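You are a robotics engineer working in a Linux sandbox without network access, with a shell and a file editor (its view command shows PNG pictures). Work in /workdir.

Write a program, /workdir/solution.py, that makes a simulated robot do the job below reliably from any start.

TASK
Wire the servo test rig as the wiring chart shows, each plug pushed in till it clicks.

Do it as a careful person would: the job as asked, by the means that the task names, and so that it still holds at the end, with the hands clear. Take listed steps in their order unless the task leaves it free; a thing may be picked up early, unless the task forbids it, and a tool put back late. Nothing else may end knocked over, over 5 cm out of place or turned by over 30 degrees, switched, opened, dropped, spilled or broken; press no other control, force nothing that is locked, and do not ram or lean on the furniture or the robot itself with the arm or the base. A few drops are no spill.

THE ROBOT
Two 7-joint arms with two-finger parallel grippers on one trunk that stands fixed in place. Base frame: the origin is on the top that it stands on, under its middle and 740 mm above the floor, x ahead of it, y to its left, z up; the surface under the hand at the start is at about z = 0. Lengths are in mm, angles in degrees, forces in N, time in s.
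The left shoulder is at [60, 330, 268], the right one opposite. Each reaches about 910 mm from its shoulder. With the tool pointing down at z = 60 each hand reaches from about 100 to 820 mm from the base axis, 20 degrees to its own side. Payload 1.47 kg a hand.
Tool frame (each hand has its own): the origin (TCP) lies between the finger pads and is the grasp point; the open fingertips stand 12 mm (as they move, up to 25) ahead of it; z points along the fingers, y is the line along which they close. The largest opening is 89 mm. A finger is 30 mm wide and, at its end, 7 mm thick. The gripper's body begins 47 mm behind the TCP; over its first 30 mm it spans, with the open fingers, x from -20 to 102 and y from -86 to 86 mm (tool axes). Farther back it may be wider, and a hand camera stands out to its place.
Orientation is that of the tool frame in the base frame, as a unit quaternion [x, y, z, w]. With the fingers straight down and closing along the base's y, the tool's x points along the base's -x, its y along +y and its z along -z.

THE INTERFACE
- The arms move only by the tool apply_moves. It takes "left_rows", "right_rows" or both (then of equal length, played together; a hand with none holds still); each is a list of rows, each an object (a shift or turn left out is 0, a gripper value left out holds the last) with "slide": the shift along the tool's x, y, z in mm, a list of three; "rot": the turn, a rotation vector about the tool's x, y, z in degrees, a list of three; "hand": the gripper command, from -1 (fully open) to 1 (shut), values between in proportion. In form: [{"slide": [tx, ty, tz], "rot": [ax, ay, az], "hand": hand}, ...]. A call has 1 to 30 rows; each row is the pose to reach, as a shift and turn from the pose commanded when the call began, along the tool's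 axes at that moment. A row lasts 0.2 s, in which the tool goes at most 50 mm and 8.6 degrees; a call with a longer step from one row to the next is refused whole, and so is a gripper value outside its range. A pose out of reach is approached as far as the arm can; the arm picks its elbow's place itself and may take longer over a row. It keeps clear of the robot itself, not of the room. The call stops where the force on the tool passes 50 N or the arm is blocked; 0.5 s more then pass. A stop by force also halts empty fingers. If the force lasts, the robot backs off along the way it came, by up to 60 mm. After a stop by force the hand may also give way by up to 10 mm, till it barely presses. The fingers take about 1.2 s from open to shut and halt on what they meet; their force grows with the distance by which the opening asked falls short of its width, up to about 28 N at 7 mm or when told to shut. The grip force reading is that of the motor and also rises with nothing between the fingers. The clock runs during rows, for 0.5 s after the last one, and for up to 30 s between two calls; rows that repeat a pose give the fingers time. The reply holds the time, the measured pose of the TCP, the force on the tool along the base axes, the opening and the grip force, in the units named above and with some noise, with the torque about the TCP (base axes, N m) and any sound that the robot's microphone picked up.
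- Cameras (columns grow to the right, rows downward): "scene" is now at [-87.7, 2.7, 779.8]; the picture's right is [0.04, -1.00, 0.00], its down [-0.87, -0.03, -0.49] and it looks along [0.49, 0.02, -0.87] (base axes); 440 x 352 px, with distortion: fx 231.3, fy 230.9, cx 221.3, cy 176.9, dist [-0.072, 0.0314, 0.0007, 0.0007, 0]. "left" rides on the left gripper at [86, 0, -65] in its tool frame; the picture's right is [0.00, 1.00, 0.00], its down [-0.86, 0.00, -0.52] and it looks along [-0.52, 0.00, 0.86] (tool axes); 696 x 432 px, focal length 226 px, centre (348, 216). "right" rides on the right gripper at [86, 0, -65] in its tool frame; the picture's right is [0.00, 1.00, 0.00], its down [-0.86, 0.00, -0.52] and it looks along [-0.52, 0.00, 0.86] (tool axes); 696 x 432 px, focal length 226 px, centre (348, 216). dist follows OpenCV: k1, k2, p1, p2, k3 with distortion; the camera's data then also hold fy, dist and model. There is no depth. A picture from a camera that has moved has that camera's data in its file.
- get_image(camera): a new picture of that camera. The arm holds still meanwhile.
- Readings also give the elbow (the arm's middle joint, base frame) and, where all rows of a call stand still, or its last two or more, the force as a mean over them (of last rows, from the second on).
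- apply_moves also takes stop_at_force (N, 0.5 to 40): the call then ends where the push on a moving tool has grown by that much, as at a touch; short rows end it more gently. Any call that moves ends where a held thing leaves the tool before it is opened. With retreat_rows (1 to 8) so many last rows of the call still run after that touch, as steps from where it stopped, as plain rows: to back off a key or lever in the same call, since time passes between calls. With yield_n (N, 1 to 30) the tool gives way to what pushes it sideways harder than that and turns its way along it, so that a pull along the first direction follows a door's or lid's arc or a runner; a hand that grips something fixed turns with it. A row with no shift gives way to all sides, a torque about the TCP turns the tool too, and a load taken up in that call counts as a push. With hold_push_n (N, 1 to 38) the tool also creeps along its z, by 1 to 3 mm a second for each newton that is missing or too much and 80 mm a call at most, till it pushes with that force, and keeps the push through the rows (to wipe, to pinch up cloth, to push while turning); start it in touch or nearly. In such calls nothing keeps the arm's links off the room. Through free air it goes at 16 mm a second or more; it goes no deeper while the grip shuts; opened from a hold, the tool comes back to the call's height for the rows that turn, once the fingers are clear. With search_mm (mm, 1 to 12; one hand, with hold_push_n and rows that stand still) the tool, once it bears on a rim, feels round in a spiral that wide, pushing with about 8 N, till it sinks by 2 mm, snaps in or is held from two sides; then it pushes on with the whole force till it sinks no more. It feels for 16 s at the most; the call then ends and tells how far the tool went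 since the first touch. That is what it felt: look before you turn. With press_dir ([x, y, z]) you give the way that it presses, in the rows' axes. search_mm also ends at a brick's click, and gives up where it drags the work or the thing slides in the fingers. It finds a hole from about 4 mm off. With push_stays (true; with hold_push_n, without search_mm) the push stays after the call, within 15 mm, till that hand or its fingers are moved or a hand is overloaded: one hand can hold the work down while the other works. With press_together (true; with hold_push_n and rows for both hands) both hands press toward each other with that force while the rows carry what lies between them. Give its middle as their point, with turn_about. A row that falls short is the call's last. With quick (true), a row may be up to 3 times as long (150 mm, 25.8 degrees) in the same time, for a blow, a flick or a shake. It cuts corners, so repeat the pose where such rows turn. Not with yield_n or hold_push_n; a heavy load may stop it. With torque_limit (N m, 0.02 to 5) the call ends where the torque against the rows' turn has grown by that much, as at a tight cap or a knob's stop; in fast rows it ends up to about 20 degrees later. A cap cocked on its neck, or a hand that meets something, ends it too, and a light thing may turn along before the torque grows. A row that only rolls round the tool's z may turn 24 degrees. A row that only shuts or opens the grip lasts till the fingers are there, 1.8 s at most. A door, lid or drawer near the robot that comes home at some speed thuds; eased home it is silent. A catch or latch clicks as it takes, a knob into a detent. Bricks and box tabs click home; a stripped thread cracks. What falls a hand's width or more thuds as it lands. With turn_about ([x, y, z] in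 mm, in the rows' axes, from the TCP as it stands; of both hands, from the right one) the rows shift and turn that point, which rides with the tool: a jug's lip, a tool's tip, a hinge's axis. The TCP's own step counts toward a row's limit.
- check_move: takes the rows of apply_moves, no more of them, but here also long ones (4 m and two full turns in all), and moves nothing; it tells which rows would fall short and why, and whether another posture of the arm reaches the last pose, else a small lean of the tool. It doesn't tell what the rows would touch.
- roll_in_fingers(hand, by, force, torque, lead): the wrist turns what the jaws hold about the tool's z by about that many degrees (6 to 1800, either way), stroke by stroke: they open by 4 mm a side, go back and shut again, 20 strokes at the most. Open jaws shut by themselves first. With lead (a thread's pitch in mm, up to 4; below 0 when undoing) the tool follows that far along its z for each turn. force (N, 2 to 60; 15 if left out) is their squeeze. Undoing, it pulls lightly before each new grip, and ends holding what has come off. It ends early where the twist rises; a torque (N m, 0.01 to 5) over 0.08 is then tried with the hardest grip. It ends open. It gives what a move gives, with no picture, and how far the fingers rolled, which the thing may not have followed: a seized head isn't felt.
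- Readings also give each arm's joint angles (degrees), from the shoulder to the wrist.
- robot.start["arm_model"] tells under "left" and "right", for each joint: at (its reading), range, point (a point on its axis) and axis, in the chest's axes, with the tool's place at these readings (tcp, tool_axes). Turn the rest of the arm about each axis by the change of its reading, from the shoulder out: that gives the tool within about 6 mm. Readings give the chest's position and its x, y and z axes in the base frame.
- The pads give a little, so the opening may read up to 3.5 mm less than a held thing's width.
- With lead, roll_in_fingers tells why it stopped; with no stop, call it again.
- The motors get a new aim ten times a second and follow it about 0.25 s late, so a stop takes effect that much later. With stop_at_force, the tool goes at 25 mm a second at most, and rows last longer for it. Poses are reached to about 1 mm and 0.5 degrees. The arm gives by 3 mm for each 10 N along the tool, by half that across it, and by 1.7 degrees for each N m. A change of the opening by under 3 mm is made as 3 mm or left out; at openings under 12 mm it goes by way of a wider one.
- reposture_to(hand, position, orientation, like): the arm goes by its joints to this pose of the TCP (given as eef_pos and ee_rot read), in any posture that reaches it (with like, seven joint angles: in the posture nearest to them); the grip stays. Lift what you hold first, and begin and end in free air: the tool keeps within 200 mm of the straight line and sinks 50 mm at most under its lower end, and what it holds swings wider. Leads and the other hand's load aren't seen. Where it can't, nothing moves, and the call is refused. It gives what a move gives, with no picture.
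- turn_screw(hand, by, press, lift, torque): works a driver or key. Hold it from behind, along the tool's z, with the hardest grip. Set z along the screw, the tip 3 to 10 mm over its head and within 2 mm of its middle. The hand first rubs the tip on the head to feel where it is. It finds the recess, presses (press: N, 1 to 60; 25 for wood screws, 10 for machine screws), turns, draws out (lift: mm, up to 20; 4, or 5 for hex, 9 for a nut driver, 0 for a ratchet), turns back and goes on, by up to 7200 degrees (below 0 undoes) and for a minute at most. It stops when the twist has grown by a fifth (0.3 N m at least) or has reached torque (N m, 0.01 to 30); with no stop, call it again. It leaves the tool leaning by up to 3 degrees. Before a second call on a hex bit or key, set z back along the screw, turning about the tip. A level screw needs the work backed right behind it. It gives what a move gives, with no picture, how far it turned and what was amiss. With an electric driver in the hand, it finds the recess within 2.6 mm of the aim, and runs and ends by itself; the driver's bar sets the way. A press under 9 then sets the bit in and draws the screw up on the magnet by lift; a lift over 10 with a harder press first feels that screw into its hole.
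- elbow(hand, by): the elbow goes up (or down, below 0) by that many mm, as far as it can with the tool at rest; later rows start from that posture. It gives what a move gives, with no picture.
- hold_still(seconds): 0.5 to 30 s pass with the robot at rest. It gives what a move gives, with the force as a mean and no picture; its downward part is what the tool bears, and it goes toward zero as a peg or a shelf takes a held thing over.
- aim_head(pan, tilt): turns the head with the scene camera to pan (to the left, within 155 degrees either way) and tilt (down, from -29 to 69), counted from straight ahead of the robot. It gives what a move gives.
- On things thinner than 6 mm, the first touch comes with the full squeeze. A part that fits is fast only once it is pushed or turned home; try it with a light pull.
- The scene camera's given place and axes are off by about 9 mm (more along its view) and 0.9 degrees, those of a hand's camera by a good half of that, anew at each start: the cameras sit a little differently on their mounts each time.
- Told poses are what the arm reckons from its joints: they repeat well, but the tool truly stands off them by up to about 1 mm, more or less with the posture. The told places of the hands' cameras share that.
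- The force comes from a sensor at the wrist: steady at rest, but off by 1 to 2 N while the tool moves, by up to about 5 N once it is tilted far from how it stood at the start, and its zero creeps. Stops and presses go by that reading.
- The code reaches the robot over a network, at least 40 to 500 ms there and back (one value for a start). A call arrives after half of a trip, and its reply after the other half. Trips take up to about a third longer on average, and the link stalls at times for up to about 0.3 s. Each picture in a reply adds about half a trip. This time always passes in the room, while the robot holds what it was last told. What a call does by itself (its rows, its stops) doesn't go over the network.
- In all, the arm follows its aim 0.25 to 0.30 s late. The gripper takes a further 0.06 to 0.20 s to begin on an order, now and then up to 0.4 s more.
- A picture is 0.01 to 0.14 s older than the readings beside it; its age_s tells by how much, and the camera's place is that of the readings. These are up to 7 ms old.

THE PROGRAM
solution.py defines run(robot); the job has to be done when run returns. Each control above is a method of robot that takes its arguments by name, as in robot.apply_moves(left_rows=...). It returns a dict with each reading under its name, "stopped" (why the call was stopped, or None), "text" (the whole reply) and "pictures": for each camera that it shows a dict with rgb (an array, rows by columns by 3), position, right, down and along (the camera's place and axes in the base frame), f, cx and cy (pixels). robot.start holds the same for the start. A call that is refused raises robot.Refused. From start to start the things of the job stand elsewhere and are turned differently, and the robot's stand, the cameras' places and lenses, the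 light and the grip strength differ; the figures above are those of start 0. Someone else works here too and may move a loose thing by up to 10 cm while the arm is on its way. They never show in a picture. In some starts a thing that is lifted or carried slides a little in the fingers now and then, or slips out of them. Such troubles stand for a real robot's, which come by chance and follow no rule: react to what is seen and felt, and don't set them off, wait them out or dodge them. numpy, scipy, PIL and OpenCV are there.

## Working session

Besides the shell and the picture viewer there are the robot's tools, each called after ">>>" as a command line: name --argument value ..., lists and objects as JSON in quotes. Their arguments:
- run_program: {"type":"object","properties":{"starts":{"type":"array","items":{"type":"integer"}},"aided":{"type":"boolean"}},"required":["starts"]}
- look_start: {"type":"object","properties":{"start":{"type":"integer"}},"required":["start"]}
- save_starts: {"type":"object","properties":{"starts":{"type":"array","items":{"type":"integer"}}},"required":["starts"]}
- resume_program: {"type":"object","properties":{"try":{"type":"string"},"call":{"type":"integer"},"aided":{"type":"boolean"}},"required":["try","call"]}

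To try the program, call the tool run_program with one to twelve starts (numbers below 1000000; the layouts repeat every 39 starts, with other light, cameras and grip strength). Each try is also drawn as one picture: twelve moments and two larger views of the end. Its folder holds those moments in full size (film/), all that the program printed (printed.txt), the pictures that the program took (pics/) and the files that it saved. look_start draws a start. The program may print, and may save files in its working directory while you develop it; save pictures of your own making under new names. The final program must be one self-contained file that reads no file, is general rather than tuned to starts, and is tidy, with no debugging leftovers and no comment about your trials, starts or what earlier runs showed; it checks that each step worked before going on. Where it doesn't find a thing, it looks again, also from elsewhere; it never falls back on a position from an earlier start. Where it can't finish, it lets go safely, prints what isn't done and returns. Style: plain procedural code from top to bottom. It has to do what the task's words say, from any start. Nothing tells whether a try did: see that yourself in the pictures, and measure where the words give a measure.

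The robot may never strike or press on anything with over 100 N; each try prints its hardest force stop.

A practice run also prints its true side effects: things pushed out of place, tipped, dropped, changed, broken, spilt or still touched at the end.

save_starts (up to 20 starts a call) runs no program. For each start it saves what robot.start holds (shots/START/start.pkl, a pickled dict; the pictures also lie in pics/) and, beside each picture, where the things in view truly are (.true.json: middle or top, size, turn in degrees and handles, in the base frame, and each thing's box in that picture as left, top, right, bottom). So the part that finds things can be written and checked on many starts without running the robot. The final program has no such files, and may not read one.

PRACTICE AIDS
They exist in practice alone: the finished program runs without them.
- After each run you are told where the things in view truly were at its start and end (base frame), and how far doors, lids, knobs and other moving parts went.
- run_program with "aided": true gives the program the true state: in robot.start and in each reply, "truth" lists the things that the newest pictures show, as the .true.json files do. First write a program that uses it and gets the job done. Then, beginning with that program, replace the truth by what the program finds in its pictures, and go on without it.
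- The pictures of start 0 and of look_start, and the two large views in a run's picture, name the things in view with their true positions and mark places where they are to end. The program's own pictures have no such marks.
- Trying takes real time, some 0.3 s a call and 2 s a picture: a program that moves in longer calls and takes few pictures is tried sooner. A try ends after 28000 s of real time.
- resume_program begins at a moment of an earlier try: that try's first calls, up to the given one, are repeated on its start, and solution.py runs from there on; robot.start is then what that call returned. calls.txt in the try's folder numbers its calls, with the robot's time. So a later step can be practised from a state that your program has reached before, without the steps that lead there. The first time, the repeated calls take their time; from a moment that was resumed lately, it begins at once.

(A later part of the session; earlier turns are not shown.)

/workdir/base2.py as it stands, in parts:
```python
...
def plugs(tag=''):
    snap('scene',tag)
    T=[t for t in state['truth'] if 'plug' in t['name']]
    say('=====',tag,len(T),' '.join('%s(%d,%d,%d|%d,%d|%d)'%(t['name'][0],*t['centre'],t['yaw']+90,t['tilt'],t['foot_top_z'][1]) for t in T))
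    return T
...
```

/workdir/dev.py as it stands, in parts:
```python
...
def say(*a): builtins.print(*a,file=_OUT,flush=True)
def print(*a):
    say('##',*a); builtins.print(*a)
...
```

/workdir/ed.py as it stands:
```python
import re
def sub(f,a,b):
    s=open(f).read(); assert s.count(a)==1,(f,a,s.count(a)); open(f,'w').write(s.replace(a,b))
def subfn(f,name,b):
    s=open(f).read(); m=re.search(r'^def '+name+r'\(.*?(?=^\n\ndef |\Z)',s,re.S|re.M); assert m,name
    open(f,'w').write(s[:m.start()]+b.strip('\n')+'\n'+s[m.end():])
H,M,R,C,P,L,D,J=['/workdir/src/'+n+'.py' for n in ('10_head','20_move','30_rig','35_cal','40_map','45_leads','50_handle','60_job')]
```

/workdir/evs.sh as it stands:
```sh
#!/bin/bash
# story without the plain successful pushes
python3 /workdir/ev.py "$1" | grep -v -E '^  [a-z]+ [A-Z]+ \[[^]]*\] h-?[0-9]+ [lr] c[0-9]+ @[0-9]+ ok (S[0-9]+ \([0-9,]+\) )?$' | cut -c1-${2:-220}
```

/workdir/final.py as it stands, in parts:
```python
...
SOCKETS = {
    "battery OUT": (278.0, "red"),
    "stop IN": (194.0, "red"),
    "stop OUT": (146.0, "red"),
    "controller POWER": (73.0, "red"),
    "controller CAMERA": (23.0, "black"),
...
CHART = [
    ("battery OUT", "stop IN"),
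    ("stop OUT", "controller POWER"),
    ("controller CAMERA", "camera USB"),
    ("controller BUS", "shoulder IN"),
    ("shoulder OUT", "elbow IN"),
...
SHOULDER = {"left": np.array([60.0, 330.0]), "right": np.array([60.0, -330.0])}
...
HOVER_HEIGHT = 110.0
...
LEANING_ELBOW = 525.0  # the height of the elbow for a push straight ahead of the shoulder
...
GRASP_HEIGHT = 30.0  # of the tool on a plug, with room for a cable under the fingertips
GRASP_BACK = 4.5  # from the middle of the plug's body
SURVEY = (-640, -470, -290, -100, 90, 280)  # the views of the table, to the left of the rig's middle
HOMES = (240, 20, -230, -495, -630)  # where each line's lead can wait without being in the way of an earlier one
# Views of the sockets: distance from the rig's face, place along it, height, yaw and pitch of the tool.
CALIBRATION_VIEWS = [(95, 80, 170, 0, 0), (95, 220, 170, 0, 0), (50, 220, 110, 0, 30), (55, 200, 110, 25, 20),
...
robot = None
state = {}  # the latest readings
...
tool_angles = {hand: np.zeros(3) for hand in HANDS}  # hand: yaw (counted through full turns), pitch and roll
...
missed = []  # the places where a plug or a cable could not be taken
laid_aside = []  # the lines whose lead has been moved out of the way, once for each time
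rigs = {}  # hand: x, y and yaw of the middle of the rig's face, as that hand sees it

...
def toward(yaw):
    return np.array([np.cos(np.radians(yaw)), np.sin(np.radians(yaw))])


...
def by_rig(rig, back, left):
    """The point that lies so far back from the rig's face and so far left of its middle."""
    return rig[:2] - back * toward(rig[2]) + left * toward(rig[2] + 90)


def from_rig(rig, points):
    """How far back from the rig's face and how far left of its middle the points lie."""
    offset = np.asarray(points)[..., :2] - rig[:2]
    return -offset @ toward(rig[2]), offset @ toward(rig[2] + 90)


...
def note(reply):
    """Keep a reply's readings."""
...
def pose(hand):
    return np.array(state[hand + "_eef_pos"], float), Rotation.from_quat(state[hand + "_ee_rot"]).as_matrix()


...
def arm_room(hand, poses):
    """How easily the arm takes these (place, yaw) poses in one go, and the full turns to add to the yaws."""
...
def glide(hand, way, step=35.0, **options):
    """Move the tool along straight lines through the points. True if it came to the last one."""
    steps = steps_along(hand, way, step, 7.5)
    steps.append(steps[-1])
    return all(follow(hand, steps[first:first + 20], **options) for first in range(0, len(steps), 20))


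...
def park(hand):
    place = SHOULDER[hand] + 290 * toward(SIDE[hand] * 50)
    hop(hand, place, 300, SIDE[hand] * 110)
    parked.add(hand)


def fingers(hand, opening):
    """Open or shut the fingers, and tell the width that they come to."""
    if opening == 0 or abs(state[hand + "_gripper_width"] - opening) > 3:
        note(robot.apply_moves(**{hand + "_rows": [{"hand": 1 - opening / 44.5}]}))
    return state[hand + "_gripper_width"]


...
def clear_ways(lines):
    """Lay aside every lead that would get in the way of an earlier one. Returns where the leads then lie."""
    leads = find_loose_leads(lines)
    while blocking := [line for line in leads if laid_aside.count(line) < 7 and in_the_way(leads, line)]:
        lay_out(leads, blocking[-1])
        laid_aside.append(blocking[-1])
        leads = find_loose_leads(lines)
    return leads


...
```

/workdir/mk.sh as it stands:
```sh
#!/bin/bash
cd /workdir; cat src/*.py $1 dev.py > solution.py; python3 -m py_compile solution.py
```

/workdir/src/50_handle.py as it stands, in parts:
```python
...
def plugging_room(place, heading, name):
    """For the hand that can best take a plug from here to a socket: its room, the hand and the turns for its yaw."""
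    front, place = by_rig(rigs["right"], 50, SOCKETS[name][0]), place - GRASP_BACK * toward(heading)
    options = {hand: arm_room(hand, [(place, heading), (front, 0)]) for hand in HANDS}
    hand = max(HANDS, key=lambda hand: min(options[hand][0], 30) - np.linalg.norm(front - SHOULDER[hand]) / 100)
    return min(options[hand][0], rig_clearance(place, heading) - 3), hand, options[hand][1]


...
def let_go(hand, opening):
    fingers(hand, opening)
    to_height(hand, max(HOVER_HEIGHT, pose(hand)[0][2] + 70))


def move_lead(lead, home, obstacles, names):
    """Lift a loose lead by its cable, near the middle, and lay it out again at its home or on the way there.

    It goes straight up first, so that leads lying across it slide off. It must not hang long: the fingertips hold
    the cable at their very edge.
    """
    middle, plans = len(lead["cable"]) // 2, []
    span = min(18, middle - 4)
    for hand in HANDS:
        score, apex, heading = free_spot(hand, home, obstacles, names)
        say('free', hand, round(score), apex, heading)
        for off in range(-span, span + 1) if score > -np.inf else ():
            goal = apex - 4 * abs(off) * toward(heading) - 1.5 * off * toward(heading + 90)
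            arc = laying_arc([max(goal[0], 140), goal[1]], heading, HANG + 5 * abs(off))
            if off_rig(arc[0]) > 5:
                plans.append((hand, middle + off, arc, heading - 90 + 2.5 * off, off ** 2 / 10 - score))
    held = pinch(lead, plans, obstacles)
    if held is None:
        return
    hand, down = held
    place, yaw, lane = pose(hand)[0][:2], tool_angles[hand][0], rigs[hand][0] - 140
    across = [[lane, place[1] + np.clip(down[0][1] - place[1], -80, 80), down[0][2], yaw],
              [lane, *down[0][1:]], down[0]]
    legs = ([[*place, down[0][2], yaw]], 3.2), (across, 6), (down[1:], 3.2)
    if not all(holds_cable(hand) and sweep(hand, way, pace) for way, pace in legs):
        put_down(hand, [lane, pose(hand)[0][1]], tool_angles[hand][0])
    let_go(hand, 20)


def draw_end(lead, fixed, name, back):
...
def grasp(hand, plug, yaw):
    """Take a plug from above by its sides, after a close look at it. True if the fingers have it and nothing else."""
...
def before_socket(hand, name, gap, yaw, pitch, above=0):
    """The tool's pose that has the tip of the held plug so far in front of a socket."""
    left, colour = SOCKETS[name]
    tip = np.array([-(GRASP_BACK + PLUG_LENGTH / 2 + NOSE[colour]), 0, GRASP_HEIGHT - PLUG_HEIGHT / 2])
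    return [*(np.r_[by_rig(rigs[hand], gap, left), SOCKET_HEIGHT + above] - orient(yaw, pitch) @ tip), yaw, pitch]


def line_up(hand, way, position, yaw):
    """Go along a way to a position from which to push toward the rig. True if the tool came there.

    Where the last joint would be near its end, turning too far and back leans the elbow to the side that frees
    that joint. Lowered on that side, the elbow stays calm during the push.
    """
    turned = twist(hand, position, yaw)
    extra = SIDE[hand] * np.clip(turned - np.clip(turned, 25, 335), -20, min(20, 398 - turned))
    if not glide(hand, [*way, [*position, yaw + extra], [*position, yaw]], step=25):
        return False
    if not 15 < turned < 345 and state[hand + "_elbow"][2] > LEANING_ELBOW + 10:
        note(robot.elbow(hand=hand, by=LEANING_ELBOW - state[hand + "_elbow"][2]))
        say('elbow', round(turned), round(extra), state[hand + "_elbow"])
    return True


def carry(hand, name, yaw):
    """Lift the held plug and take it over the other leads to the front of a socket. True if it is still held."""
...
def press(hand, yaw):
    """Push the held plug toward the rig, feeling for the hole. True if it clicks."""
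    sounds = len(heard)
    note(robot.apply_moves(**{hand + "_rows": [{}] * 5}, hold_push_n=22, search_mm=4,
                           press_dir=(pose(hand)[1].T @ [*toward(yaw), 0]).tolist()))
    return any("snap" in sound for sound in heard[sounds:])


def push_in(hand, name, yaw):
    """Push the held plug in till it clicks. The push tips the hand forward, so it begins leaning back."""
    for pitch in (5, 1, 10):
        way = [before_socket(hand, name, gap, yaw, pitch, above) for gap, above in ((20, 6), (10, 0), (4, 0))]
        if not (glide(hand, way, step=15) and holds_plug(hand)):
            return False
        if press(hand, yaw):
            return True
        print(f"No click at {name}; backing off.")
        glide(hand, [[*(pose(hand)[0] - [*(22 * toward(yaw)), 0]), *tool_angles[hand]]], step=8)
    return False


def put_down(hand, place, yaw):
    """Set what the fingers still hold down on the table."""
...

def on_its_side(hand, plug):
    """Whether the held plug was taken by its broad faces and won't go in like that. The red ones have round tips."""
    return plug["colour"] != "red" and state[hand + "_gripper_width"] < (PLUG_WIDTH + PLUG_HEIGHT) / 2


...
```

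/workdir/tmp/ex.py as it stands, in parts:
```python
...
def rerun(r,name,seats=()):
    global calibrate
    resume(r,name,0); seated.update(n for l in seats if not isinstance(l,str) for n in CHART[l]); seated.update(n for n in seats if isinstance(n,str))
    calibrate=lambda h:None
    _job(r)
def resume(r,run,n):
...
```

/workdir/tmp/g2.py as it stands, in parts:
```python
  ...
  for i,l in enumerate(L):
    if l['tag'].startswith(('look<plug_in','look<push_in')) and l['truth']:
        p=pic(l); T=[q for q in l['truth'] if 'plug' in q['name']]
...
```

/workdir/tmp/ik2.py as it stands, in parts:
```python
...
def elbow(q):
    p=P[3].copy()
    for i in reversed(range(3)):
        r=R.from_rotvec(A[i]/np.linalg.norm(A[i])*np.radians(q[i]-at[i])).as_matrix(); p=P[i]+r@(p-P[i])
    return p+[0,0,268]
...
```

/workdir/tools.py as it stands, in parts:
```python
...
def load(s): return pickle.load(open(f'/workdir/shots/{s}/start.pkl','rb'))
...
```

View /workdir/tmp/v8.png

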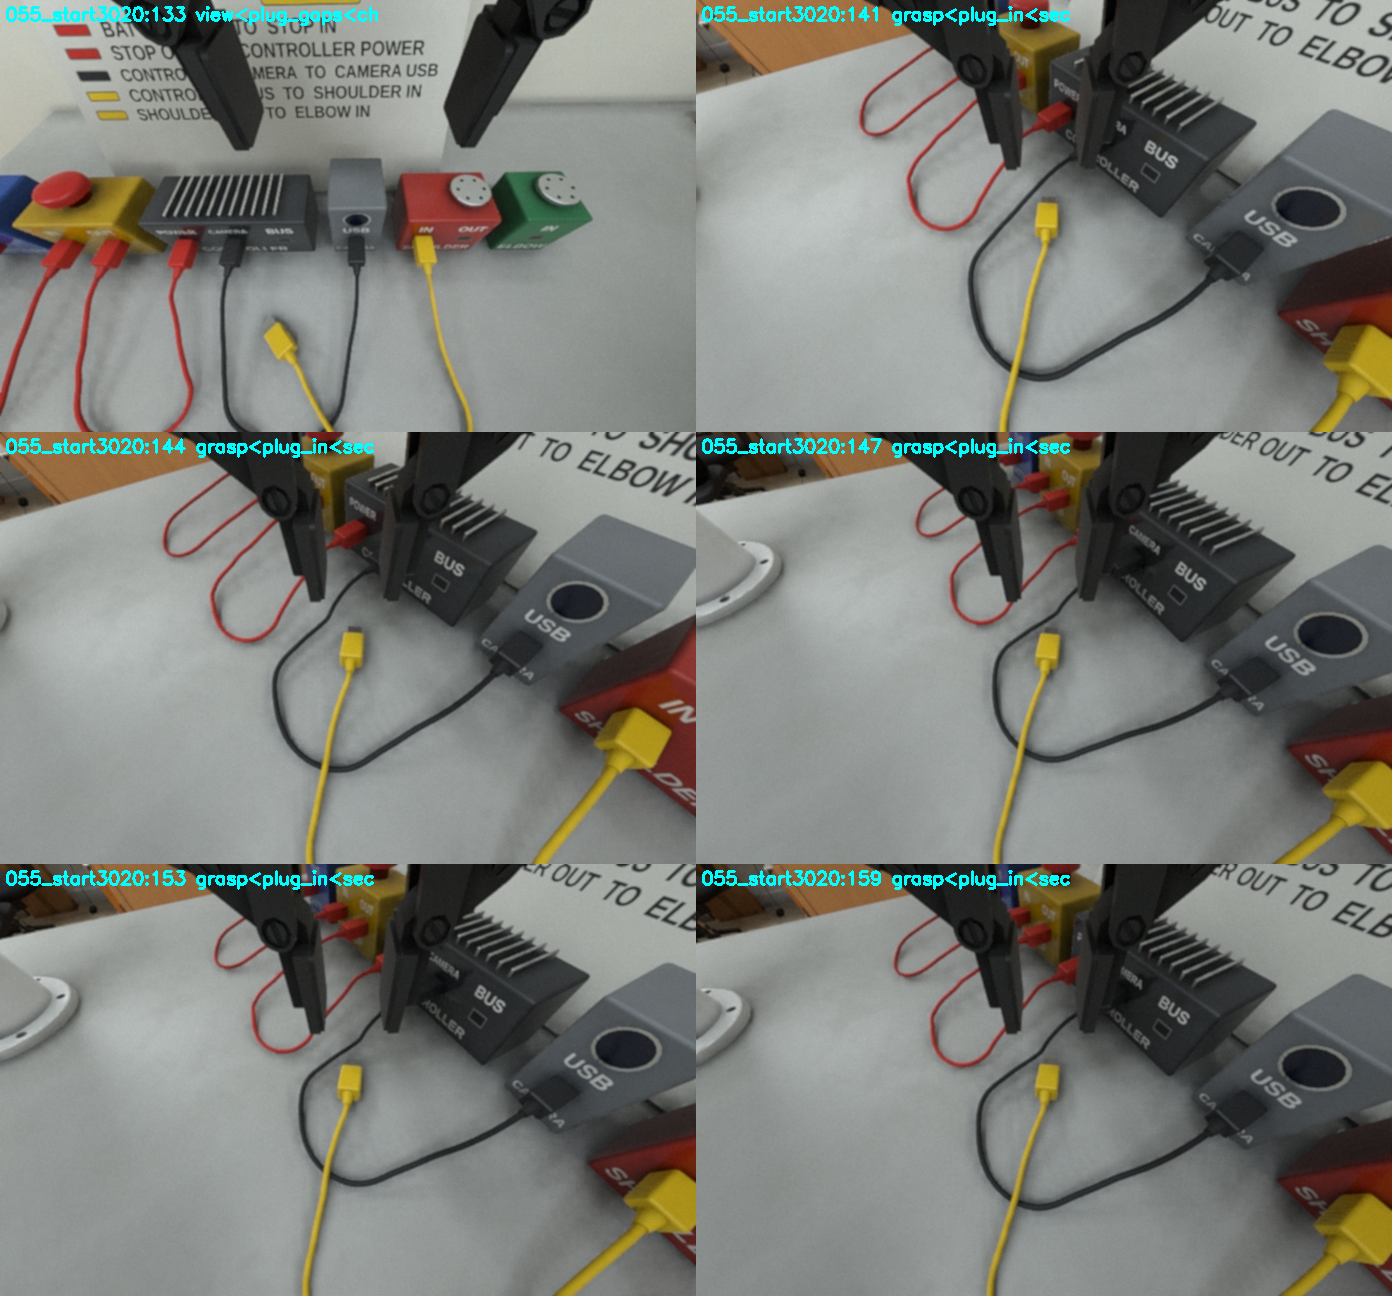

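```bash
cd /workdir; awk '$1>=636 && $1<=700' runs/055_start3020/log.txt | grep -E 'press|fingers<grasp|put_down' | cut -c1-200 | sed 's/follow<glide<//; s/<plug_in<second_end//; s/<plug_in//'; grep -E '^(769|770|771) ' runs/055_start3020/calls.txt
cat > ex14.py <<'E'
def show(tag,hand):
    r=robot.get_image(camera=hand); T=r['truth']+robot.get_image(camera='scene')['truth']; p,R=pose(hand)
    for q in T:
        if q['name']=='bus plug' and np.linalg.norm(q['centre'][:2]-p[:2])<40:
            say(tag,np.round(p,1),np.round(tool_angles[hand],1),{k:v for k,v in q.items() if k not in('box','name')},np.round(R.T@(q['centre']-p),1)); break
def run(r):
    resume(r,'055_start3020',0)
    hand='left'; name='controller BUS'; yaw=rigs[hand][2]
    show('grasped',hand)
    carry(hand,name,yaw); show('carried',hand)
    for pitch,above in ((5,0),(16,2),(22,3)):
        way = [before_socket(hand, name, gap, yaw, pitch, a+above) for gap, a in ((20, 6), (10, 0), (4, 0))]
        glide(hand,way,step=15); show('before %d'%pitch,hand)
        ok=press(hand,yaw); show('after %s'%ok,hand)
        if ok: break
        glide(hand, [[*(pose(hand)[0] - [*(22 * toward(yaw)), 0]), *tool_angles[hand]]], step=8)
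E
cat exr.py ex14.py > tmp/ex.py; ./mk.sh tmp/ex.py
```

```text
640 fingers<grasp<first_end r 312.2 166.4 29.7 yaw 12 F 0.2 0.2 0.2 w 16.7 27.9 j 61 2 -128 t 1275.6  
643 press<push_in<first_end r 417.5 -66.6 55.1 yaw 0 pitch 4.4 F -9.9 1.7 2.2 w 16.7 27.5 j 39 -2 -139 t 1299.4  ['[0.1, 0.0, 0.7]']
646 press<push_in<first_end r 418.2 -68.0 57.7 yaw 0 pitch 0.8 F -9.5 0.0 1.3 w 16.7 27.8 j 35 1 -145 t 1320.6  ['[0.0, -0.1, 0.6]']
649 press<push_in<first_end r 417.1 -67.7 53.2 yaw 0 pitch 10.0 F -7.5 1.8 0.4 w 16.7 27.9 j 36 1 -130 t 1342.3  ['[0.0, -0.4, 0.8]']
651 to_height<put_down r 399.3 -69.4 85.3 yaw 0 pitch 10.0 F 0.3 0.2 -0.2 w 16.7 28.0 j 37 2 -130 t 1345.1  
652 put_down r 332.3 -66.8 85.6 yaw 0 F 0.2 0.0 -0.2 w 16.7 27.5 j 39 5 -136 t 1346.5  
653 put_down r 332.4 -68.0 33.0 yaw 0 F 0.2 -0.1 0.0 w 16.7 27.7 j 39 5 -135 t 1349.8  
691 fingers<grasp<first_end r 328.3 -66.1 110.4 yaw -22 F 0.3 0.0 -0.1 w 27.5 0.2 j 51 -6 -112 t 1424.1  
696 fingers<grasp<first_end r 327.8 -65.5 30.3 yaw -19 F 0.3 0.2 0.1 w 16.7 27.8 j 50 -6 -117 t 1432.2  
699 press<push_in<first_end r 422.9 -68.0 59.4 yaw 0 F -1.2 0.1 -0.7 w 17.2 27.5 j 41 -6 -147 t 1442.3  ['[11.4, -0.6, 2.7]', 'heard: snap', 'sank']
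769 1589.5 s apply_moves
770 1592.7 s apply_moves
771 1595.3 s apply_moves
```

>>> resume_program --try "055_start3020" --call 769 --aided true

```text
start 3020: the program ran to its end; ended at 1614 s after 18 calls; force stops 1, the hardest at 50 N; side effects: rig lead1 a is still touched; picture: runs/056_start3020/film.png
truly, at the start (base frame, mm): power lead middle [289.0, 84.0, 5.0]; power plug middle [378.0, 146.0, 7.0], turned -79.0 degrees; power plug middle [393.0, 67.0, 7.0], turned -79.0 degrees; bus lead middle [204.0, 197.0, 3.0]; bus plug middle [304.0, 240.0, 7.0], turned -88.0 degrees; bus plug middle [306.0, 160.0, 7.0], turned -88.0 degrees; camera lead middle [217.0, -187.0, 3.0]; camera plug middle [300.0, -121.0, 7.0], turned -73.0 degrees; camera plug middle [323.0, -197.0, 7.0], turned -73.0 degrees; power lead middle [292.0, 388.0, 3.0]; power plug middle [399.0, 396.0, 7.0], turned -108.0 degrees; power plug middle [374.0, 320.0, 7.0], turned -108.0 degrees; bus lead middle [225.0, 6.0, 4.0]; bus plug middle [328.0, 2.0, 8.0], turned -119.0 degrees; bus plug middle [308.0, -62.0, 7.0], turned -107.0 degrees; wiring chart middle [625.0, 100.0, 133.0], turned -90.0 degrees
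truly, at the end (base frame, mm): power lead middle [334.0, 193.0, 18.0]; power plug middle [429.0, 246.0, 36.0], turned -90.0 degrees; power plug middle [428.0, 172.0, 35.0], turned -88.0 degrees; bus lead middle [336.0, 6.0, 19.0]; bus plug middle [430.0, 73.0, 37.0], turned -90.0 degrees; bus plug middle [430.0, -68.0, 36.0], turned -90.0 degrees; camera lead middle [334.0, 61.0, 18.0]; camera plug middle [428.0, 123.0, 36.0], turned -90.0 degrees; camera plug middle [428.0, -1.0, 36.0], turned -90.0 degrees; power lead middle [332.0, 335.0, 19.0]; power plug middle [429.0, 378.0, 36.0], turned -90.0 degrees; power plug middle [429.0, 294.0, 36.0], turned -89.0 degrees; bus lead middle [301.0, -522.0, 3.0]; bus plug middle [397.0, -511.0, 7.0], turned -115.0 degrees; bus plug middle [397.0, -584.0, 7.0], turned -101.0 degrees; wiring chart middle [625.0, 100.0, 133.0], turned -90.0 degrees
```

```bash
cd /workdir; grep -v PIC runs/056_start3020/log.txt | cut -c1-330 | sed 's/follow<glide<//'
```

```text
grasped [350.5  68.3  29.6] [41.9  0.2  0.3] {'centre': [353.0, 71.0, 10.0], 'size': [17.0, 14.0, 51.0], 'yaw': -48.0, 'tilt': 75, 'foot_top_z': [-3.0, 24.0]} [-3.6  0.2 19.6]
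3 line_up<carry l 382.2 73.2 85.7 yaw 0 F 0.2 0.1 -1.4 w 16.7 28.0 j 37 1 -141 t 1593.5  
carried [382.2  73.2  85.7] [ 0.1  0.3 -0.3] {'centre': [386.0, 73.0, 66.0], 'size': [17.0, 14.0, 51.0], 'yaw': -90.0, 'tilt': 75, 'foot_top_z': [53.0, 80.0]} [-3.7 -0.1 19.7]
6 follow<glide l 403.2 73.6 55.5 yaw 0 pitch 4.6 F 0.5 -0.4 -1.3 w 16.7 28.1 j 37 1 -136 t 1597.0  
before 5 [403.2  73.6  55.5] [0.2 4.6 0.3] {'centre': [408.0, 74.0, 36.0], 'size': [17.0, 14.0, 51.0], 'yaw': -90.0, 'tilt': 79, 'foot_top_z': [25.0, 48.0]} [-3.2  0.3 19.8]
9 press l 418.6 73.4 60.8 yaw 0 pitch 2.1 F -0.8 -0.7 -2.1 w 16.7 27.8 j 34 2 -143 t 1604.0  ['[5.5, -0.3, 5.5]', 'sank']
after False [418.6  73.4  60.8] [-0.7  2.1 -0.6] {'centre': [423.0, 73.0, 41.0], 'size': [17.0, 14.0, 51.0], 'yaw': -91.0, 'tilt': 76, 'foot_top_z': [28.0, 54.0]} [-3.7 -0.2 19.9]
12 follow<glide l 396.6 73.1 61.1 yaw 0 pitch 2.0 F 0.7 -0.3 -1.3 w 16.7 27.5 j 35 3 -141 t 1606.5  
13 follow<glide l 400.9 73.7 51.4 yaw 0 pitch 15.9 F 0.6 -0.7 -1.0 w 16.7 28.2 j 39 -2 -111 t 1608.4  
before 16 [400.9  73.7  51.4] [ 0.1 15.9 -0. ] {'centre': [409.0, 74.0, 33.0], 'size': [17.0, 14.0, 51.0], 'yaw': -90.0, 'tilt': 90, 'foot_top_z': [26.0, 41.0]} [-2.8  0.3 19.9]
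16 press l 422.4 72.9 54.7 yaw 0 pitch 13.8 F -1.3 -0.4 -0.6 w 16.7 27.3 j 36 0 -121 t 1613.3  ['[13.1, -0.4, 3.7]', 'heard: snap', 'sank']
after True [422.4  72.9  54.7] [-0.3 13.8  0.3] {'centre': [430.0, 73.0, 37.0], 'size': [17.0, 14.0, 51.0], 'yaw': -90.0, 'tilt': 88, 'foot_top_z': [29.0, 44.0]} [-3.2  0.  19. ]
```

```bash
cd /workdir; awk '$1>=301 && $1<=324' runs/055_start3017/log.txt | cut -c1-150 | sed 's/follow<glide<//; s/<plug_in<first_end//; s/<plug_in//'; python3 - <<'E'
import glob,re,pickle,numpy as np
# sequences of pushes with at least one miss
for d in sorted(glob.glob('/workdir/runs/0[3-5]*')):
    try: L=open(d+'/log.txt').read().split('\n')
    except: continue
    seq=[]; name=''
    def flush():
        global seq
        if any(not s.endswith('OK') for s in seq) and '3020' not in d: print(d[-13:],name,' | '.join(seq))
        seq=[]
    for l in L:
        if l.startswith('plug_in'): flush(); name=l[8:l.index('[')]
        elif re.match(r'\d+ press<push_in',l):
            g=re.search(r"'(\[[^']*\])'",l); seq.append((g[1].replace(' ','') if g else '?')+(' lim' if 'limit' in l or 'at its end' in l else '')+(' OK' if 'snap' in l else ''))
    flush()
import pickle
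S=pickle.load(open(glob.glob('/workdir/shots/*/start.pkl')[0],'rb'))
print([j['range'] for j in S['arm_model']['right']['joints']] if 'joints' in S['arm_model']['right'] else S['arm_model']['right'].keys())
print([j['range'] for j in S['arm_model']['left']['joints']])
E
```

```text
301 reposture<hop<travel<grasp r 337.7 -318.6 189.5 yaw -165 F 0.4 -0.5 0.1 w 88.7 0.0 j 3 0 -12 t 557.4  
302 reposture<hop<travel<grasp r 224.5 -102.1 190.0 yaw 29 F 0.5 -0.7 -0.1 w 88.7 0.1 j 71 -15 -145 t 560.9  
303 hop<travel r 224.5 -102.5 110.0 yaw 67 F 0.6 -0.6 0.1 w 88.7 0.0 j 98 -48 -167 t 563.6  
304 fingers<grasp r 224.5 -102.5 110.0 yaw 67 F 0.5 -0.5 0.0 w 28.1 0.0 j 98 -48 -167 t 565.4  
306 look<grasp PIC 59 right
307 lower<grasp r 226.0 -102.9 79.8 yaw 68 F 0.5 -0.7 0.0 w 28.1 0.1 j 100 -52 -168 t 569.0  
308 lower<grasp r 225.3 -102.5 29.7 yaw 68 F 0.5 -0.6 0.2 w 28.1 0.0 j 114 -70 -166 t 571.9  
309 fingers<grasp r 225.2 -102.5 29.7 yaw 68 F 0.5 -0.6 0.2 w 17.1 27.6 j 114 -70 -166 t 573.4  
310 line_up<carry r 388.0 122.5 84.3 yaw 0 F 0.5 -0.7 -0.2 w 17.1 27.2 j 175 -92 -85 t 577.7 ELBOW [347.3, -301.0, 340.0] 
311 push_in r 403.7 123.4 57.4 yaw 0 pitch 4.8 F 0.3 -0.6 -0.2 w 17.1 28.0 j 175 -88 -83 t 579.2 ELBOW [355.1, -301.0, 292.0] ['r
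312 press<push_in r 417.1 122.8 56.4 yaw 0 pitch 4.5 F -8.0 1.4 -0.2 w 17.1 27.6 j 176 -89 -86 t 590.7 ELBOW [354.9, -300.1, 293.0] 
313 push_in r 398.9 121.4 55.6 yaw 0 pitch 5.0 F 0.5 -0.7 -0.3 w 17.1 27.6 j 175 -89 -82 t 592.2 ELBOW [355.0, -301.9, 296.0] 
314 push_in r 406.8 122.8 58.5 yaw 0 pitch 1.0 F 0.3 -0.8 -0.3 w 17.1 27.8 j 175 -88 -86 t 593.5 ELBOW [355.1, -300.8, 293.0] ['r
315 press<push_in r 415.3 122.1 58.3 yaw 0 F -3.0 0.3 -0.4 w 16.8 28.2 j 176 -88 -87 t 606.3 ELBOW [355.1, -300.8, 293.0] ['right ha
316 push_in r 394.3 121.6 59.1 yaw 0 pitch 0.9 F 0.6 -0.7 -0.2 w 16.8 27.7 j 175 -88 -84 t 607.8 ELBOW [354.9, -303.0, 295.1] 
317 push_in r 407.1 124.0 53.4 yaw 0 pitch 10.0 F 0.1 -0.7 -0.1 w 16.8 27.5 j 175 -91 -81 t 609.5 ELBOW [354.0, -302.1, 308.0] 
318 press<push_in r 422.4 122.9 56.9 yaw 0 pitch 4.1 F -0.4 -0.4 0.0 w 16.8 28.0 j 176 -91 -86 t 621.6 ELBOW [354.1, -300.1, 305.9] 
319 fingers<let_go r 422.4 122.9 56.8 yaw 0 pitch 4.1 F 0.3 -0.6 -0.2 w 28.1 0.0 j 176 -91 -86 t 622.7 ELBOW [354.1, -300.1, 305.9] 
320 to_height<let_go r 422.4 122.9 56.8 yaw 0 pitch 4.1 F 0.4 -0.6 -0.2 w 28.1 0.0 j 176 -91 -86 t 623.6 ELBOW [354.1, -300.1, 305.9] ['r
321 to_height<hop r 422.4 122.9 56.8 yaw 0 pitch 4.1 F 0.4 -0.7 -0.3 w 28.1 0.1 j 176 -91 -86 t 624.5 ELBOW [354.1, -300.1, 305.9] ['righ
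322 reposture<hop<travel<view r 426.6 102.7 84.4 yaw 0 pitch 2.9 F 0.3 -0.7 -0.2 w 28.1 0.1 j 171 -89 -88 t 625.8 ELBOW [352.0, -321.0, 323.0] ['stopp
323 fingers<view<find_half_plugged<second_end r 426.3 102.9 83.6 yaw 0 pitch 2.9 F 0.3 -0.6 -0.2 w 88.7 0.0 j 172 -89 -88 t 627.5 ELBOW [352.0, -321.0
030_start1023 stop OUT  [2.2,0.2,3.8] | [4.2,0.3,6.1] | [4.6,-0.4,6.4]
034_start1053 battery OUT  [11.4,0.1,-3.1] lim | [5.0,-0.5,-5.0] | [5.6,0.1,-9.6] lim
034_start1053 battery OUT  [5.8,-0.1,2.1] | [11.1,-0.2,2.1] lim OK
034_start1053 controller POWER  [2.1,-2.6,7.7] | [1.6,-1.3,8.1] | [2.6,-0.9,9.1]
034_start1089 battery OUT  [2.9,0.0,-4.6] | [2.6,-0.2,-5.4] | [2.2,0.2,-6.0]
034_start1089 camera USB  [4.8,-0.1,3.6] | [4.5,-1.0,3.6] | [7.9,-0.6,1.7] OK
037_start1096 controller CAMERA  [4.5,0.1,7.3] | [5.5,-0.1,9.0] | [4.7,0.7,6.6]
037_start1114 controller BUS  [6.3,-0.1,2.3] | [5.2,0.3,2.2] | [12.2,-0.1,2.7] OK
039_start1109 stop OUT  [3.3,0.8,3.3] | [3.7,0.6,4.2] | [3.7,0.7,3.4]
040_start1117 controller CAMERA  [3.0,1.6,3.1] | [9.9,0.6,3.9] OK
040_start1119 controller CAMERA  [3.5,-0.1,1.7] | [8.1,0.1,1.4] OK
040_start1146 stop OUT  [5.6,0.3,3.6] | [5.5,1.9,4.4] | [9.6,0.0,3.0] OK
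041_start1122 battery OUT  [-0.3,8.9,7.5] | [10.3,0.0,2.2] OK
041_start1127 controller BUS  [10.6,-0.3,4.7] | [13.0,-0.2,3.5] OK
041_start1159 stop IN  [7.9,0.3,2.2] | [9.4,0.6,1.9] OK
049_start2177 stop IN  [3.5,-0.9,-5.1] | [7.2,0.8,-3.1] | [9.1,0.6,-10.3]
050_start2184 shoulder OUT  [6.5,-0.7,3.3] | [5.6,-0.4,2.7] | [13.7,-0.1,4.0] OK
050_start2216 stop IN  [5.8,0.3,2.5] | [10.0,-0.2,2.0] OK
050_start2217 stop IN  [3.1,-0.1,0.6] | [9.6,0.2,2.6] OK
055_start3017 controller CAMERA  [1.4,-0.1,-0.1] lim | ? lim | [10.2,-1.1,3.2] lim OK
055_start3018 stop OUT  [5.7,-0.8,4.3] | [4.0,-0.8,4.5] | [9.8,-0.6,3.6] OK
dict_keys(['at', 'range', 'point', 'axis', 'slides', 'tcp', 'tool_axes'])Traceback (most recent call last):
  File "<stdin>", line 19, in <module>
KeyError: 'joints'
```

```bash
cd /workdir; python3 - <<'E'
import glob,pickle,numpy as np
S=pickle.load(open(glob.glob('/workdir/shots/*/start.pkl')[0],'rb'))
print(S['arm_model']['right']['range'],S['arm_model']['left']['range'])
rows=[]
for d in sorted(glob.glob('/workdir/runs/049*')+glob.glob('/workdir/runs/050*')+glob.glob('/workdir/runs/041*')):
    for l in pickle.load(open(d+'/log.pkl','rb')):
        if 'push_in' in l['tag']:
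            h=l['cam']; s=l['state']; p=np.array(s[h+'_eef_pos']); sg=1 if h=='left' else -1
            b=np.degrees(np.arctan2(p[1]-330*sg,p[0]-60)); j=s[h+'_joint angles']
            t=(-sg*b)%360
            rows.append((t,s[h+'_elbow'][2],j[0],j[2],j[6]))
R=np.array(rows); print(len(R))
mid=(R[:,0]>25)&(R[:,0]<335)
print('calm zone',mid.sum(),'elbow z pct',np.percentile(R[mid,1],[0,5,10,25,50,75,100]).round())
print(R[mid&(R[:,1]<480)].round().astype(int).tolist())
print('end zone', R[~mid&(abs(R[:,2])>110)].round().astype(int).tolist(), (~mid).sum())
E
```

```text
[[-175.0, 175.0], [-116.0, 118.0], [-175.0, 175.0], [-3.0, 181.0], [-175.0, 175.0], [-95.0, 178.0], [-175.0, 175.0]] [[-175.0, 175.0], [-116.0, 118.0], [-175.0, 175.0], [-3.0, 181.0], [-175.0, 175.0], [-95.0, 178.0], [-175.0, 175.0]]
240
calm zone 141 elbow z pct [385. 525. 534. 544. 554. 560. 564.]
[[42, 385, 145, -92, -87], [43, 477, 148, -102, -93]]
end zone [] 99
```

```bash
cd /workdir; cp -r src tmp/src_055; python3 - <<'E'
exec(open('ed.py').read())
sub(H,'''laid_aside = []  # the lines whose lead has been moved out of the way, once for each time
''','''laid_aside = []  # the lines whose lead has been in the way, once for each time
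setbacks = [0] * len(CHART)  # for each line: the tries since its lead was last lifted by the cable
''')
sub(H,'''GRASP_BACK = 4.5  # from the middle of the plug's body
''','''GRASP_BACK = 4.5  # from the middle of the plug's body
# The tool's pitch and extra height for a push: for a plug that lay flat, then for those that lay tilted on a cable.
PUSHES = ((5, 0), (12, 1.5), (1, -1.5), (18, 3))
''')
subfn(M,'to_height','''def free_elbow(hand):
    """Raise the elbow if it leans so far that the first joint nears its end. True if it did."""
    if abs(state[hand + "_joint angles"][0]) < 120 or state["stopped"]:
        return False
    note(robot.elbow(hand=hand, by=300))
    return True


def to_height(hand, height=HOVER_HEIGHT):
    goal = [*pose(hand)[0][:2], height, *tool_angles[hand]]
    if not glide(hand, [goal]) and free_elbow(hand):
        glide(hand, [goal])
''')
subfn(M,'fingers','''def fingers(hand, opening):
    """Open or shut the fingers, and tell the width that they come to."""
    if min(opening, state[hand + "_gripper_width"]) < 86:
        note(robot.apply_moves(**{hand + "_rows": [{"hand": 1 - opening / 44.5}]}))
    return state[hand + "_gripper_width"]
''')
sub(D,'''    if not glide(hand, [*way, [*position, yaw + extra], [*position, yaw]], step=25):
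        return False
    if not 15 < turned < 345 and state[hand + "_elbow"][2] > LEANING_ELBOW + 10:
        note(robot.elbow(hand=hand, by=LEANING_ELBOW - state[hand + "_elbow"][2]))
        say('elbow', round(turned), round(extra), state[hand + "_elbow"])
    return True
''','''    arrived = glide(hand, [*way, [*position, yaw + extra], [*position, yaw]], step=25)
    if not extra and free_elbow(hand):
        return glide(hand, [[*position, yaw]], step=25)
    if arrived and not 15 < turned < 345 and state[hand + "_elbow"][2] > LEANING_ELBOW + 10:
        note(robot.elbow(hand=hand, by=LEANING_ELBOW - state[hand + "_elbow"][2]))
    return arrived
''')
sub(D,'''    for pitch in (5, 1, 10):
        way = [before_socket(hand, name, gap, yaw, pitch, above) for gap, above in ((20, 6), (10, 0), (4, 0))]
''','''    for pitch, lift in PUSHES:
        way = [before_socket(hand, name, gap, yaw, pitch, lift + above) for gap, above in ((20, 6), (10, 0), (4, 0))]
''')
sub(D,'''    the cable at their very edge.
''','''    the cable at their very edge. True if they got hold of it.
''')
sub(D,'''    if held is None:
        return
    hand, down = held
''','''    if held is None:
        return False
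    hand, down = held
''')
sub(D,'''        put_down(hand, [lane, pose(hand)[0][1]], tool_angles[hand][0])
    let_go(hand, 20)
''','''        put_down(hand, [lane, pose(hand)[0][1]], tool_angles[hand][0])
    let_go(hand, 20)
    return True
''')
sub(D,'''def on_its_side(''','''def pull_out(lead):
    """Draw a lead whose cable cannot be taken toward the middle of the table by one of its plugs."""
    side = -np.sign(lead["cable"][:, 1].mean())
    for plug in sorted(lead["plugs"], key=lambda plug: -side * plug["place"][1]):
        left = from_rig(rigs["right"], plug["place"])[1] + 170 * side
        name = min(SOCKETS, key=lambda name: abs(SOCKETS[name][0] - left))
        room, hand, turns = plugging_room(plug["place"], plug["heading"], name)
        say('pull_out', np.round(plug["place"]), name, round(room), hand)
        if room > 0 and grasp(hand, plug, plug["heading"] + turns):
            put_down(hand, by_rig(rigs[hand], 110, SOCKETS[name][0]), rigs[hand][2] + turns)
            let_go(hand, 28)
            return


def on_its_side(''')
subfn(J,'lay_out','''def obstacles_for(leads, line):
    """Points on the other leads, the plugged loops and the arms' feet."""
    others = [lead["outline"] for other, lead in leads.items() if other != line]
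    loops = [by_rig(rigs["right"], back, SOCKETS[name][0]) for name in seated for back in range(40, 190, 10)]
    return np.vstack([*others, *loops, *SHOULDER.values()])


def lay_out(leads, line, shift=0, names=()):
    """Move a line's lead toward its home. After a setback, make room: move a lead that lies close by, or pull it out."""
    cable = leads[line]["cable"]
    close = [other for other in leads if other != line and cdist(cable[10:-10], leads[other]["outline"]).min() < 20]
    setbacks[line] += 1
    if setbacks[line] % 4 == 2 and close:
        move_lead(leads[close[-1]], HOMES[close[-1]], obstacles_for(leads, close[-1]), ())
    elif setbacks[line] % 4 == 0:
        pull_out(leads[line])
    elif move_lead(leads[line], HOMES[line] + shift, obstacles_for(leads, line), names):
        setbacks[line] = 0
''')
sub(J,'''After a setback, make room: move a lead that lies close by, or pull it out."""''','''After a setback, first move a lead that lies close by, or pull it out."""''')
sub(J,'laid_aside.count(line) < 7','laid_aside.count(line) < 10')
E
awk 'length>120 && !/say\(/ {print FILENAME": "FNR": "length}' src/*.py; grep -n -E '^(1[0-9][0-9]) ' runs/055_start3020/log.txt | grep -E 'let_go' | cut -c1-120 | head -3
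cat > ex9.py <<'E'
def run(r): rerun(r,'055_start3020')
E
cat exr.py ex9.py > tmp/ex.py; ./mk.sh tmp/ex.py
```

```text
85:106 fingers<let_go<move_lead<lay_out r 246.8 -514.0 29.9 yaw -94 F -0.1 -0.1 0.5 w 19.6 0.1 j 25 -86 -78 t 188.7 ELBO
86:107 follow<glide<to_height<let_go r 246.7 -514.2 109.4 yaw -94 F -0.2 0.2 0.0 w 19.6 0.1 j 20 -66 -82 t 190.3 ELBOW [
118:141 follow<glide<to_height<let_go l 167.8 157.5 109.8 yaw -19 F 0.5 0.7 -0.4 w 14.1 0.1 j 100 -50 -104 t 257.4  
```

>>> resume_program --try "055_start3020" --call 107

```text
start 3020: the program ran to its end; ended at 1252 s after 530 calls; force stops 0; side effects: none; picture: runs/057_start3020/film.png
truly, at the start (base frame, mm): power lead middle [289.0, 84.0, 5.0]; power plug middle [378.0, 146.0, 7.0], turned -79.0 degrees; power plug middle [393.0, 67.0, 7.0], turned -79.0 degrees; bus lead middle [204.0, 197.0, 3.0]; bus plug middle [304.0, 240.0, 7.0], turned -88.0 degrees; bus plug middle [306.0, 160.0, 7.0], turned -88.0 degrees; camera lead middle [217.0, -187.0, 3.0]; camera plug middle [300.0, -121.0, 7.0], turned -73.0 degrees; camera plug middle [323.0, -197.0, 7.0], turned -73.0 degrees; power lead middle [292.0, 388.0, 3.0]; power plug middle [399.0, 396.0, 7.0], turned -108.0 degrees; power plug middle [374.0, 320.0, 7.0], turned -108.0 degrees; bus lead middle [225.0, 6.0, 4.0]; bus plug middle [328.0, 2.0, 8.0], turned -119.0 degrees; bus plug middle [308.0, -62.0, 7.0], turned -107.0 degrees; wiring chart middle [625.0, 100.0, 133.0], turned -90.0 degrees
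truly, at the end (base frame, mm): power lead middle [332.0, 216.0, 18.0]; power plug middle [429.0, 246.0, 36.0], turned -90.0 degrees; power plug middle [429.0, 173.0, 36.0], turned -90.0 degrees; bus lead middle [334.0, 2.0, 20.0]; bus plug middle [430.0, 73.0, 36.0], turned -90.0 degrees; bus plug middle [430.0, -68.0, 36.0], turned -90.0 degrees; camera lead middle [333.0, 61.0, 18.0]; camera plug middle [428.0, 123.0, 36.0], turned -90.0 degrees; camera plug middle [428.0, -1.0, 36.0], turned -90.0 degrees; power lead middle [331.0, 336.0, 19.0]; power plug middle [429.0, 378.0, 36.0], turned -90.0 degrees; power plug middle [428.0, 294.0, 36.0], turned -91.0 degrees; bus lead middle [332.0, -148.0, 19.0]; bus plug middle [430.0, -112.0, 36.0], turned -90.0 degrees; bus plug middle [430.0, -185.0, 36.0], turned -90.0 degrees; spare wheel middle [360.0, -670.0, 13.0], turned 40.0 degrees
All ten plugs have clicked home.
```

```bash
cd /workdir; ./evs.sh '057_*' 240
```

```text
== 057_start3020
S0 (5,27) 
  pinch yellow -92 left 9 [167 156] -18 [ 140 -102] -53 @5 
   !#33 follow<glide<lower<pinch_at l 168.0 158.0 29.4 yaw -17 F0.0 1.0 2.3 ['stopped in row 4 (left hand): the force on the tool changed by as much as was asked'] S7 (5,27) 
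  pinch red 47 left 5 [108 133] 84 [167 69] 98 @12 S14 (5,26) S20 (5,26) 
  pull_out [304. 160.] camera USB 46 right S27 (5,27) 
  pinch yellow 47 right -2 [188 79] -101 [ 255 -391] -100 @32 S34 (5,27) 
  ## All ten plugs have clicked home.
```

```bash
cd /workdir; cat > ex14.py <<'E'
def run(r):
    resume(r,'055_start3017',0)
    hand='right'; name='controller CAMERA'
    yaw=rigs[hand][2]+arm_room(hand,[(by_rig(rigs[hand],50,23),0)])[1]
    say(tool_angles[hand],yaw)
    say(carry(hand,name,yaw), push_in(hand,name,yaw)); let_go(hand,28); park(hand)
E
cat exr.py ex14.py > tmp/ex.py; ./mk.sh tmp/ex.py
```

```text
(no output)
```

>>> resume_program --try "055_start3017" --call 309

```text
start 3017: the program ran to its end; ended at 629 s after 18 calls; force stops 0; side effects: none; picture: runs/058_start3017/film.png
truly, at the start (base frame, mm): power lead middle [247.0, 185.0, 3.0]; power plug middle [342.0, 232.0, 7.0], turned -86.0 degrees; power plug middle [348.0, 152.0, 7.0], turned -86.0 degrees; bus lead middle [190.0, 160.0, 4.0]; bus plug middle [291.0, 194.0, 7.0], turned -95.0 degrees; bus plug middle [290.0, 113.0, 7.0], turned -94.0 degrees; camera lead middle [243.0, -184.0, 4.0]; camera plug middle [336.0, -132.0, 8.0], turned -84.0 degrees; camera plug middle [347.0, -210.0, 7.0], turned -83.0 degrees; power lead middle [271.0, 349.0, 3.0]; power plug middle [344.0, 427.0, 7.0], turned -65.0 degrees; power plug middle [377.0, 354.0, 7.0], turned -65.0 degrees; bus lead middle [249.0, -99.0, 4.0]; bus plug middle [310.0, -9.0, 7.0], turned -56.0 degrees; bus plug middle [355.0, -75.0, 7.0], turned -56.0 degrees; wiring chart middle [625.0, 100.0, 133.0], turned -90.0 degrees
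truly, at the end (base frame, mm): power lead middle [332.0, 210.0, 19.0]; power plug middle [429.0, 246.0, 36.0], turned -90.0 degrees; power plug middle [429.0, 173.0, 36.0], turned -90.0 degrees; bus lead middle [288.0, -378.0, 3.0]; bus plug middle [399.0, -367.0, 7.0], turned -112.0 degrees; bus plug middle [360.0, -465.0, 7.0], turned -102.0 degrees; camera lead middle [285.0, 55.0, 3.0]; camera plug middle [406.0, 116.0, 7.0], turned -85.0 degrees; camera plug middle [312.0, -85.0, 7.0], turned -157.0 degrees; power lead middle [332.0, 336.0, 19.0]; power plug middle [429.0, 378.0, 36.0], turned -90.0 degrees; power plug middle [429.0, 294.0, 36.0], turned -90.0 degrees; bus lead middle [299.0, -518.0, 3.0]; bus plug middle [404.0, -480.0, 7.0], turned -91.0 degrees; bus plug middle [397.0, -554.0, 7.0], turned -87.0 degrees; spare wheel middle [360.0, -670.0, 13.0], turned 40.0 degrees
No click at controller CAMERA; backing off.
No click at controller CAMERA; backing off.
```

```bash
cd /workdir; cut -c1-200 runs/058_start3017/log.txt | sed 's/follow<glide<//'
```

```text
[ 6.89698696e+01  9.44865099e-02 -6.49022142e-02] 0.034449098385270355
1 line_up<carry r 388.1 123.1 84.4 yaw 0 F 0.4 -0.7 -0.2 w 17.1 27.6 j 175 -92 -85 t 577.7 ELBOW [346.8, -300.9, 339.7] 
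2 free_elbow<line_up<carry r 387.8 123.1 84.6 yaw 0 F 0.4 -0.8 -0.2 w 17.1 27.7 j 175 -92 -85 t 578.8 ELBOW [346.8, -300.9, 339.7] ['right hand out of reach, approached as far as the arm can: row 1']
3 line_up<carry r 387.8 123.1 84.6 yaw 0 F 0.3 -0.8 -0.2 w 17.1 27.6 j 175 -92 -85 t 579.9 ELBOW [346.8, -300.9, 339.7] 
4 push_in r 409.2 122.4 56.5 yaw 0 pitch 5.2 F 0.4 -0.6 -0.1 w 17.1 27.9 j 175 -90 -84 t 581.6 ELBOW [353.9, -301.0, 303.9] 
5 press<push_in r 416.5 122.6 56.2 yaw 0 pitch 4.9 F -8.0 0.8 0.2 w 17.1 28.0 j 175 -91 -86 t 592.5 ELBOW [354.0, -301.0, 305.1] ['right hand out of reach, approached as far as the arm can: row 3, 4, 
## No click at controller CAMERA; backing off.
6 push_in r 399.0 121.7 55.9 yaw 0 pitch 5.0 F 0.5 -0.6 0.0 w 17.1 28.2 j 175 -91 -83 t 594.0 ELBOW [354.1, -301.7, 306.0] 
7 push_in r 407.1 123.5 54.0 yaw 0 pitch 12.1 F 0.3 -0.8 -0.3 w 17.1 27.8 j 176 -93 -79 t 595.5 ELBOW [351.9, -301.0, 317.1] 
8 press<push_in r 416.4 123.3 55.2 yaw 0 pitch 7.6 F -7.1 -2.2 0.9 w 16.8 27.6 j 175 -93 -83 t 613.3 ELBOW [352.1, -301.0, 319.1] ['right hand out of reach, approached as far as the arm can: row 5 (ro
## No click at controller CAMERA; backing off.
9 push_in r 398.4 122.1 55.2 yaw 0 pitch 7.8 F 0.4 -0.6 -0.2 w 16.8 27.9 j 175 -91 -80 t 614.8 ELBOW [354.1, -303.1, 306.0] 
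10 push_in r 395.4 122.9 62.9 yaw 0 pitch 1.1 F 0.4 -0.7 -0.4 w 16.8 27.7 j 175 -92 -84 t 615.9 ELBOW [352.0, -300.8, 317.0] ['right hand out of reach, approached as far as the arm can: r
True False
11 fingers<let_go r 395.4 122.8 62.8 yaw 0 pitch 1.1 F 0.4 -0.5 -0.1 w 28.1 0.1 j 175 -92 -84 t 617.0 ELBOW [352.0, -300.8, 317.0] 
12 to_height<let_go r 395.6 122.9 132.8 yaw 0 pitch 1.3 F 0.5 -0.6 -0.3 w 28.1 0.1 j 175 -89 -87 t 618.5 ELBOW [338.9, -300.0, 366.1] 
13 to_height<hop r 397.0 122.0 171.1 yaw 0 pitch 1.3 F 0.5 -0.5 0.1 w 28.1 0.1 j 175 -93 -91 t 619.6  ['right hand out of reach, approached as far as the arm can: row 2 (row 2: joint 1 at
14 free_elbow<to_height<hop<park r 397.0 122.0 171.1 yaw 0 pitch 1.1 F 0.5 -0.5 -0.1 w 28.1 0.0 j 175 -93 -91 t 620.7  ['right hand out of reach, approached as far as the arm can: row 1']
15 to_height<hop r 395.8 122.5 190.2 yaw 0 pitch 1.1 F 0.4 -0.6 -0.2 w 28.1 0.1 j 175 -92 -91 t 621.8  
16 reposture<hop<park r 506.5 -176.6 226.4 yaw -60 F 0.4 -0.6 0.0 w 28.1 0.1 j 26 -7 -100 t 625.7  
17 reposture<hop<park r 426.9 -431.8 263.2 yaw -85 F 0.5 -0.7 -0.1 w 28.1 0.0 j -14 -1 -110 t 627.6  
18 reposture<hop<park r 245.8 -551.7 300.1 yaw -109 F 0.6 -0.6 0.1 w 28.1 0.0 j -47 -2 -119 t 629.1  
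```

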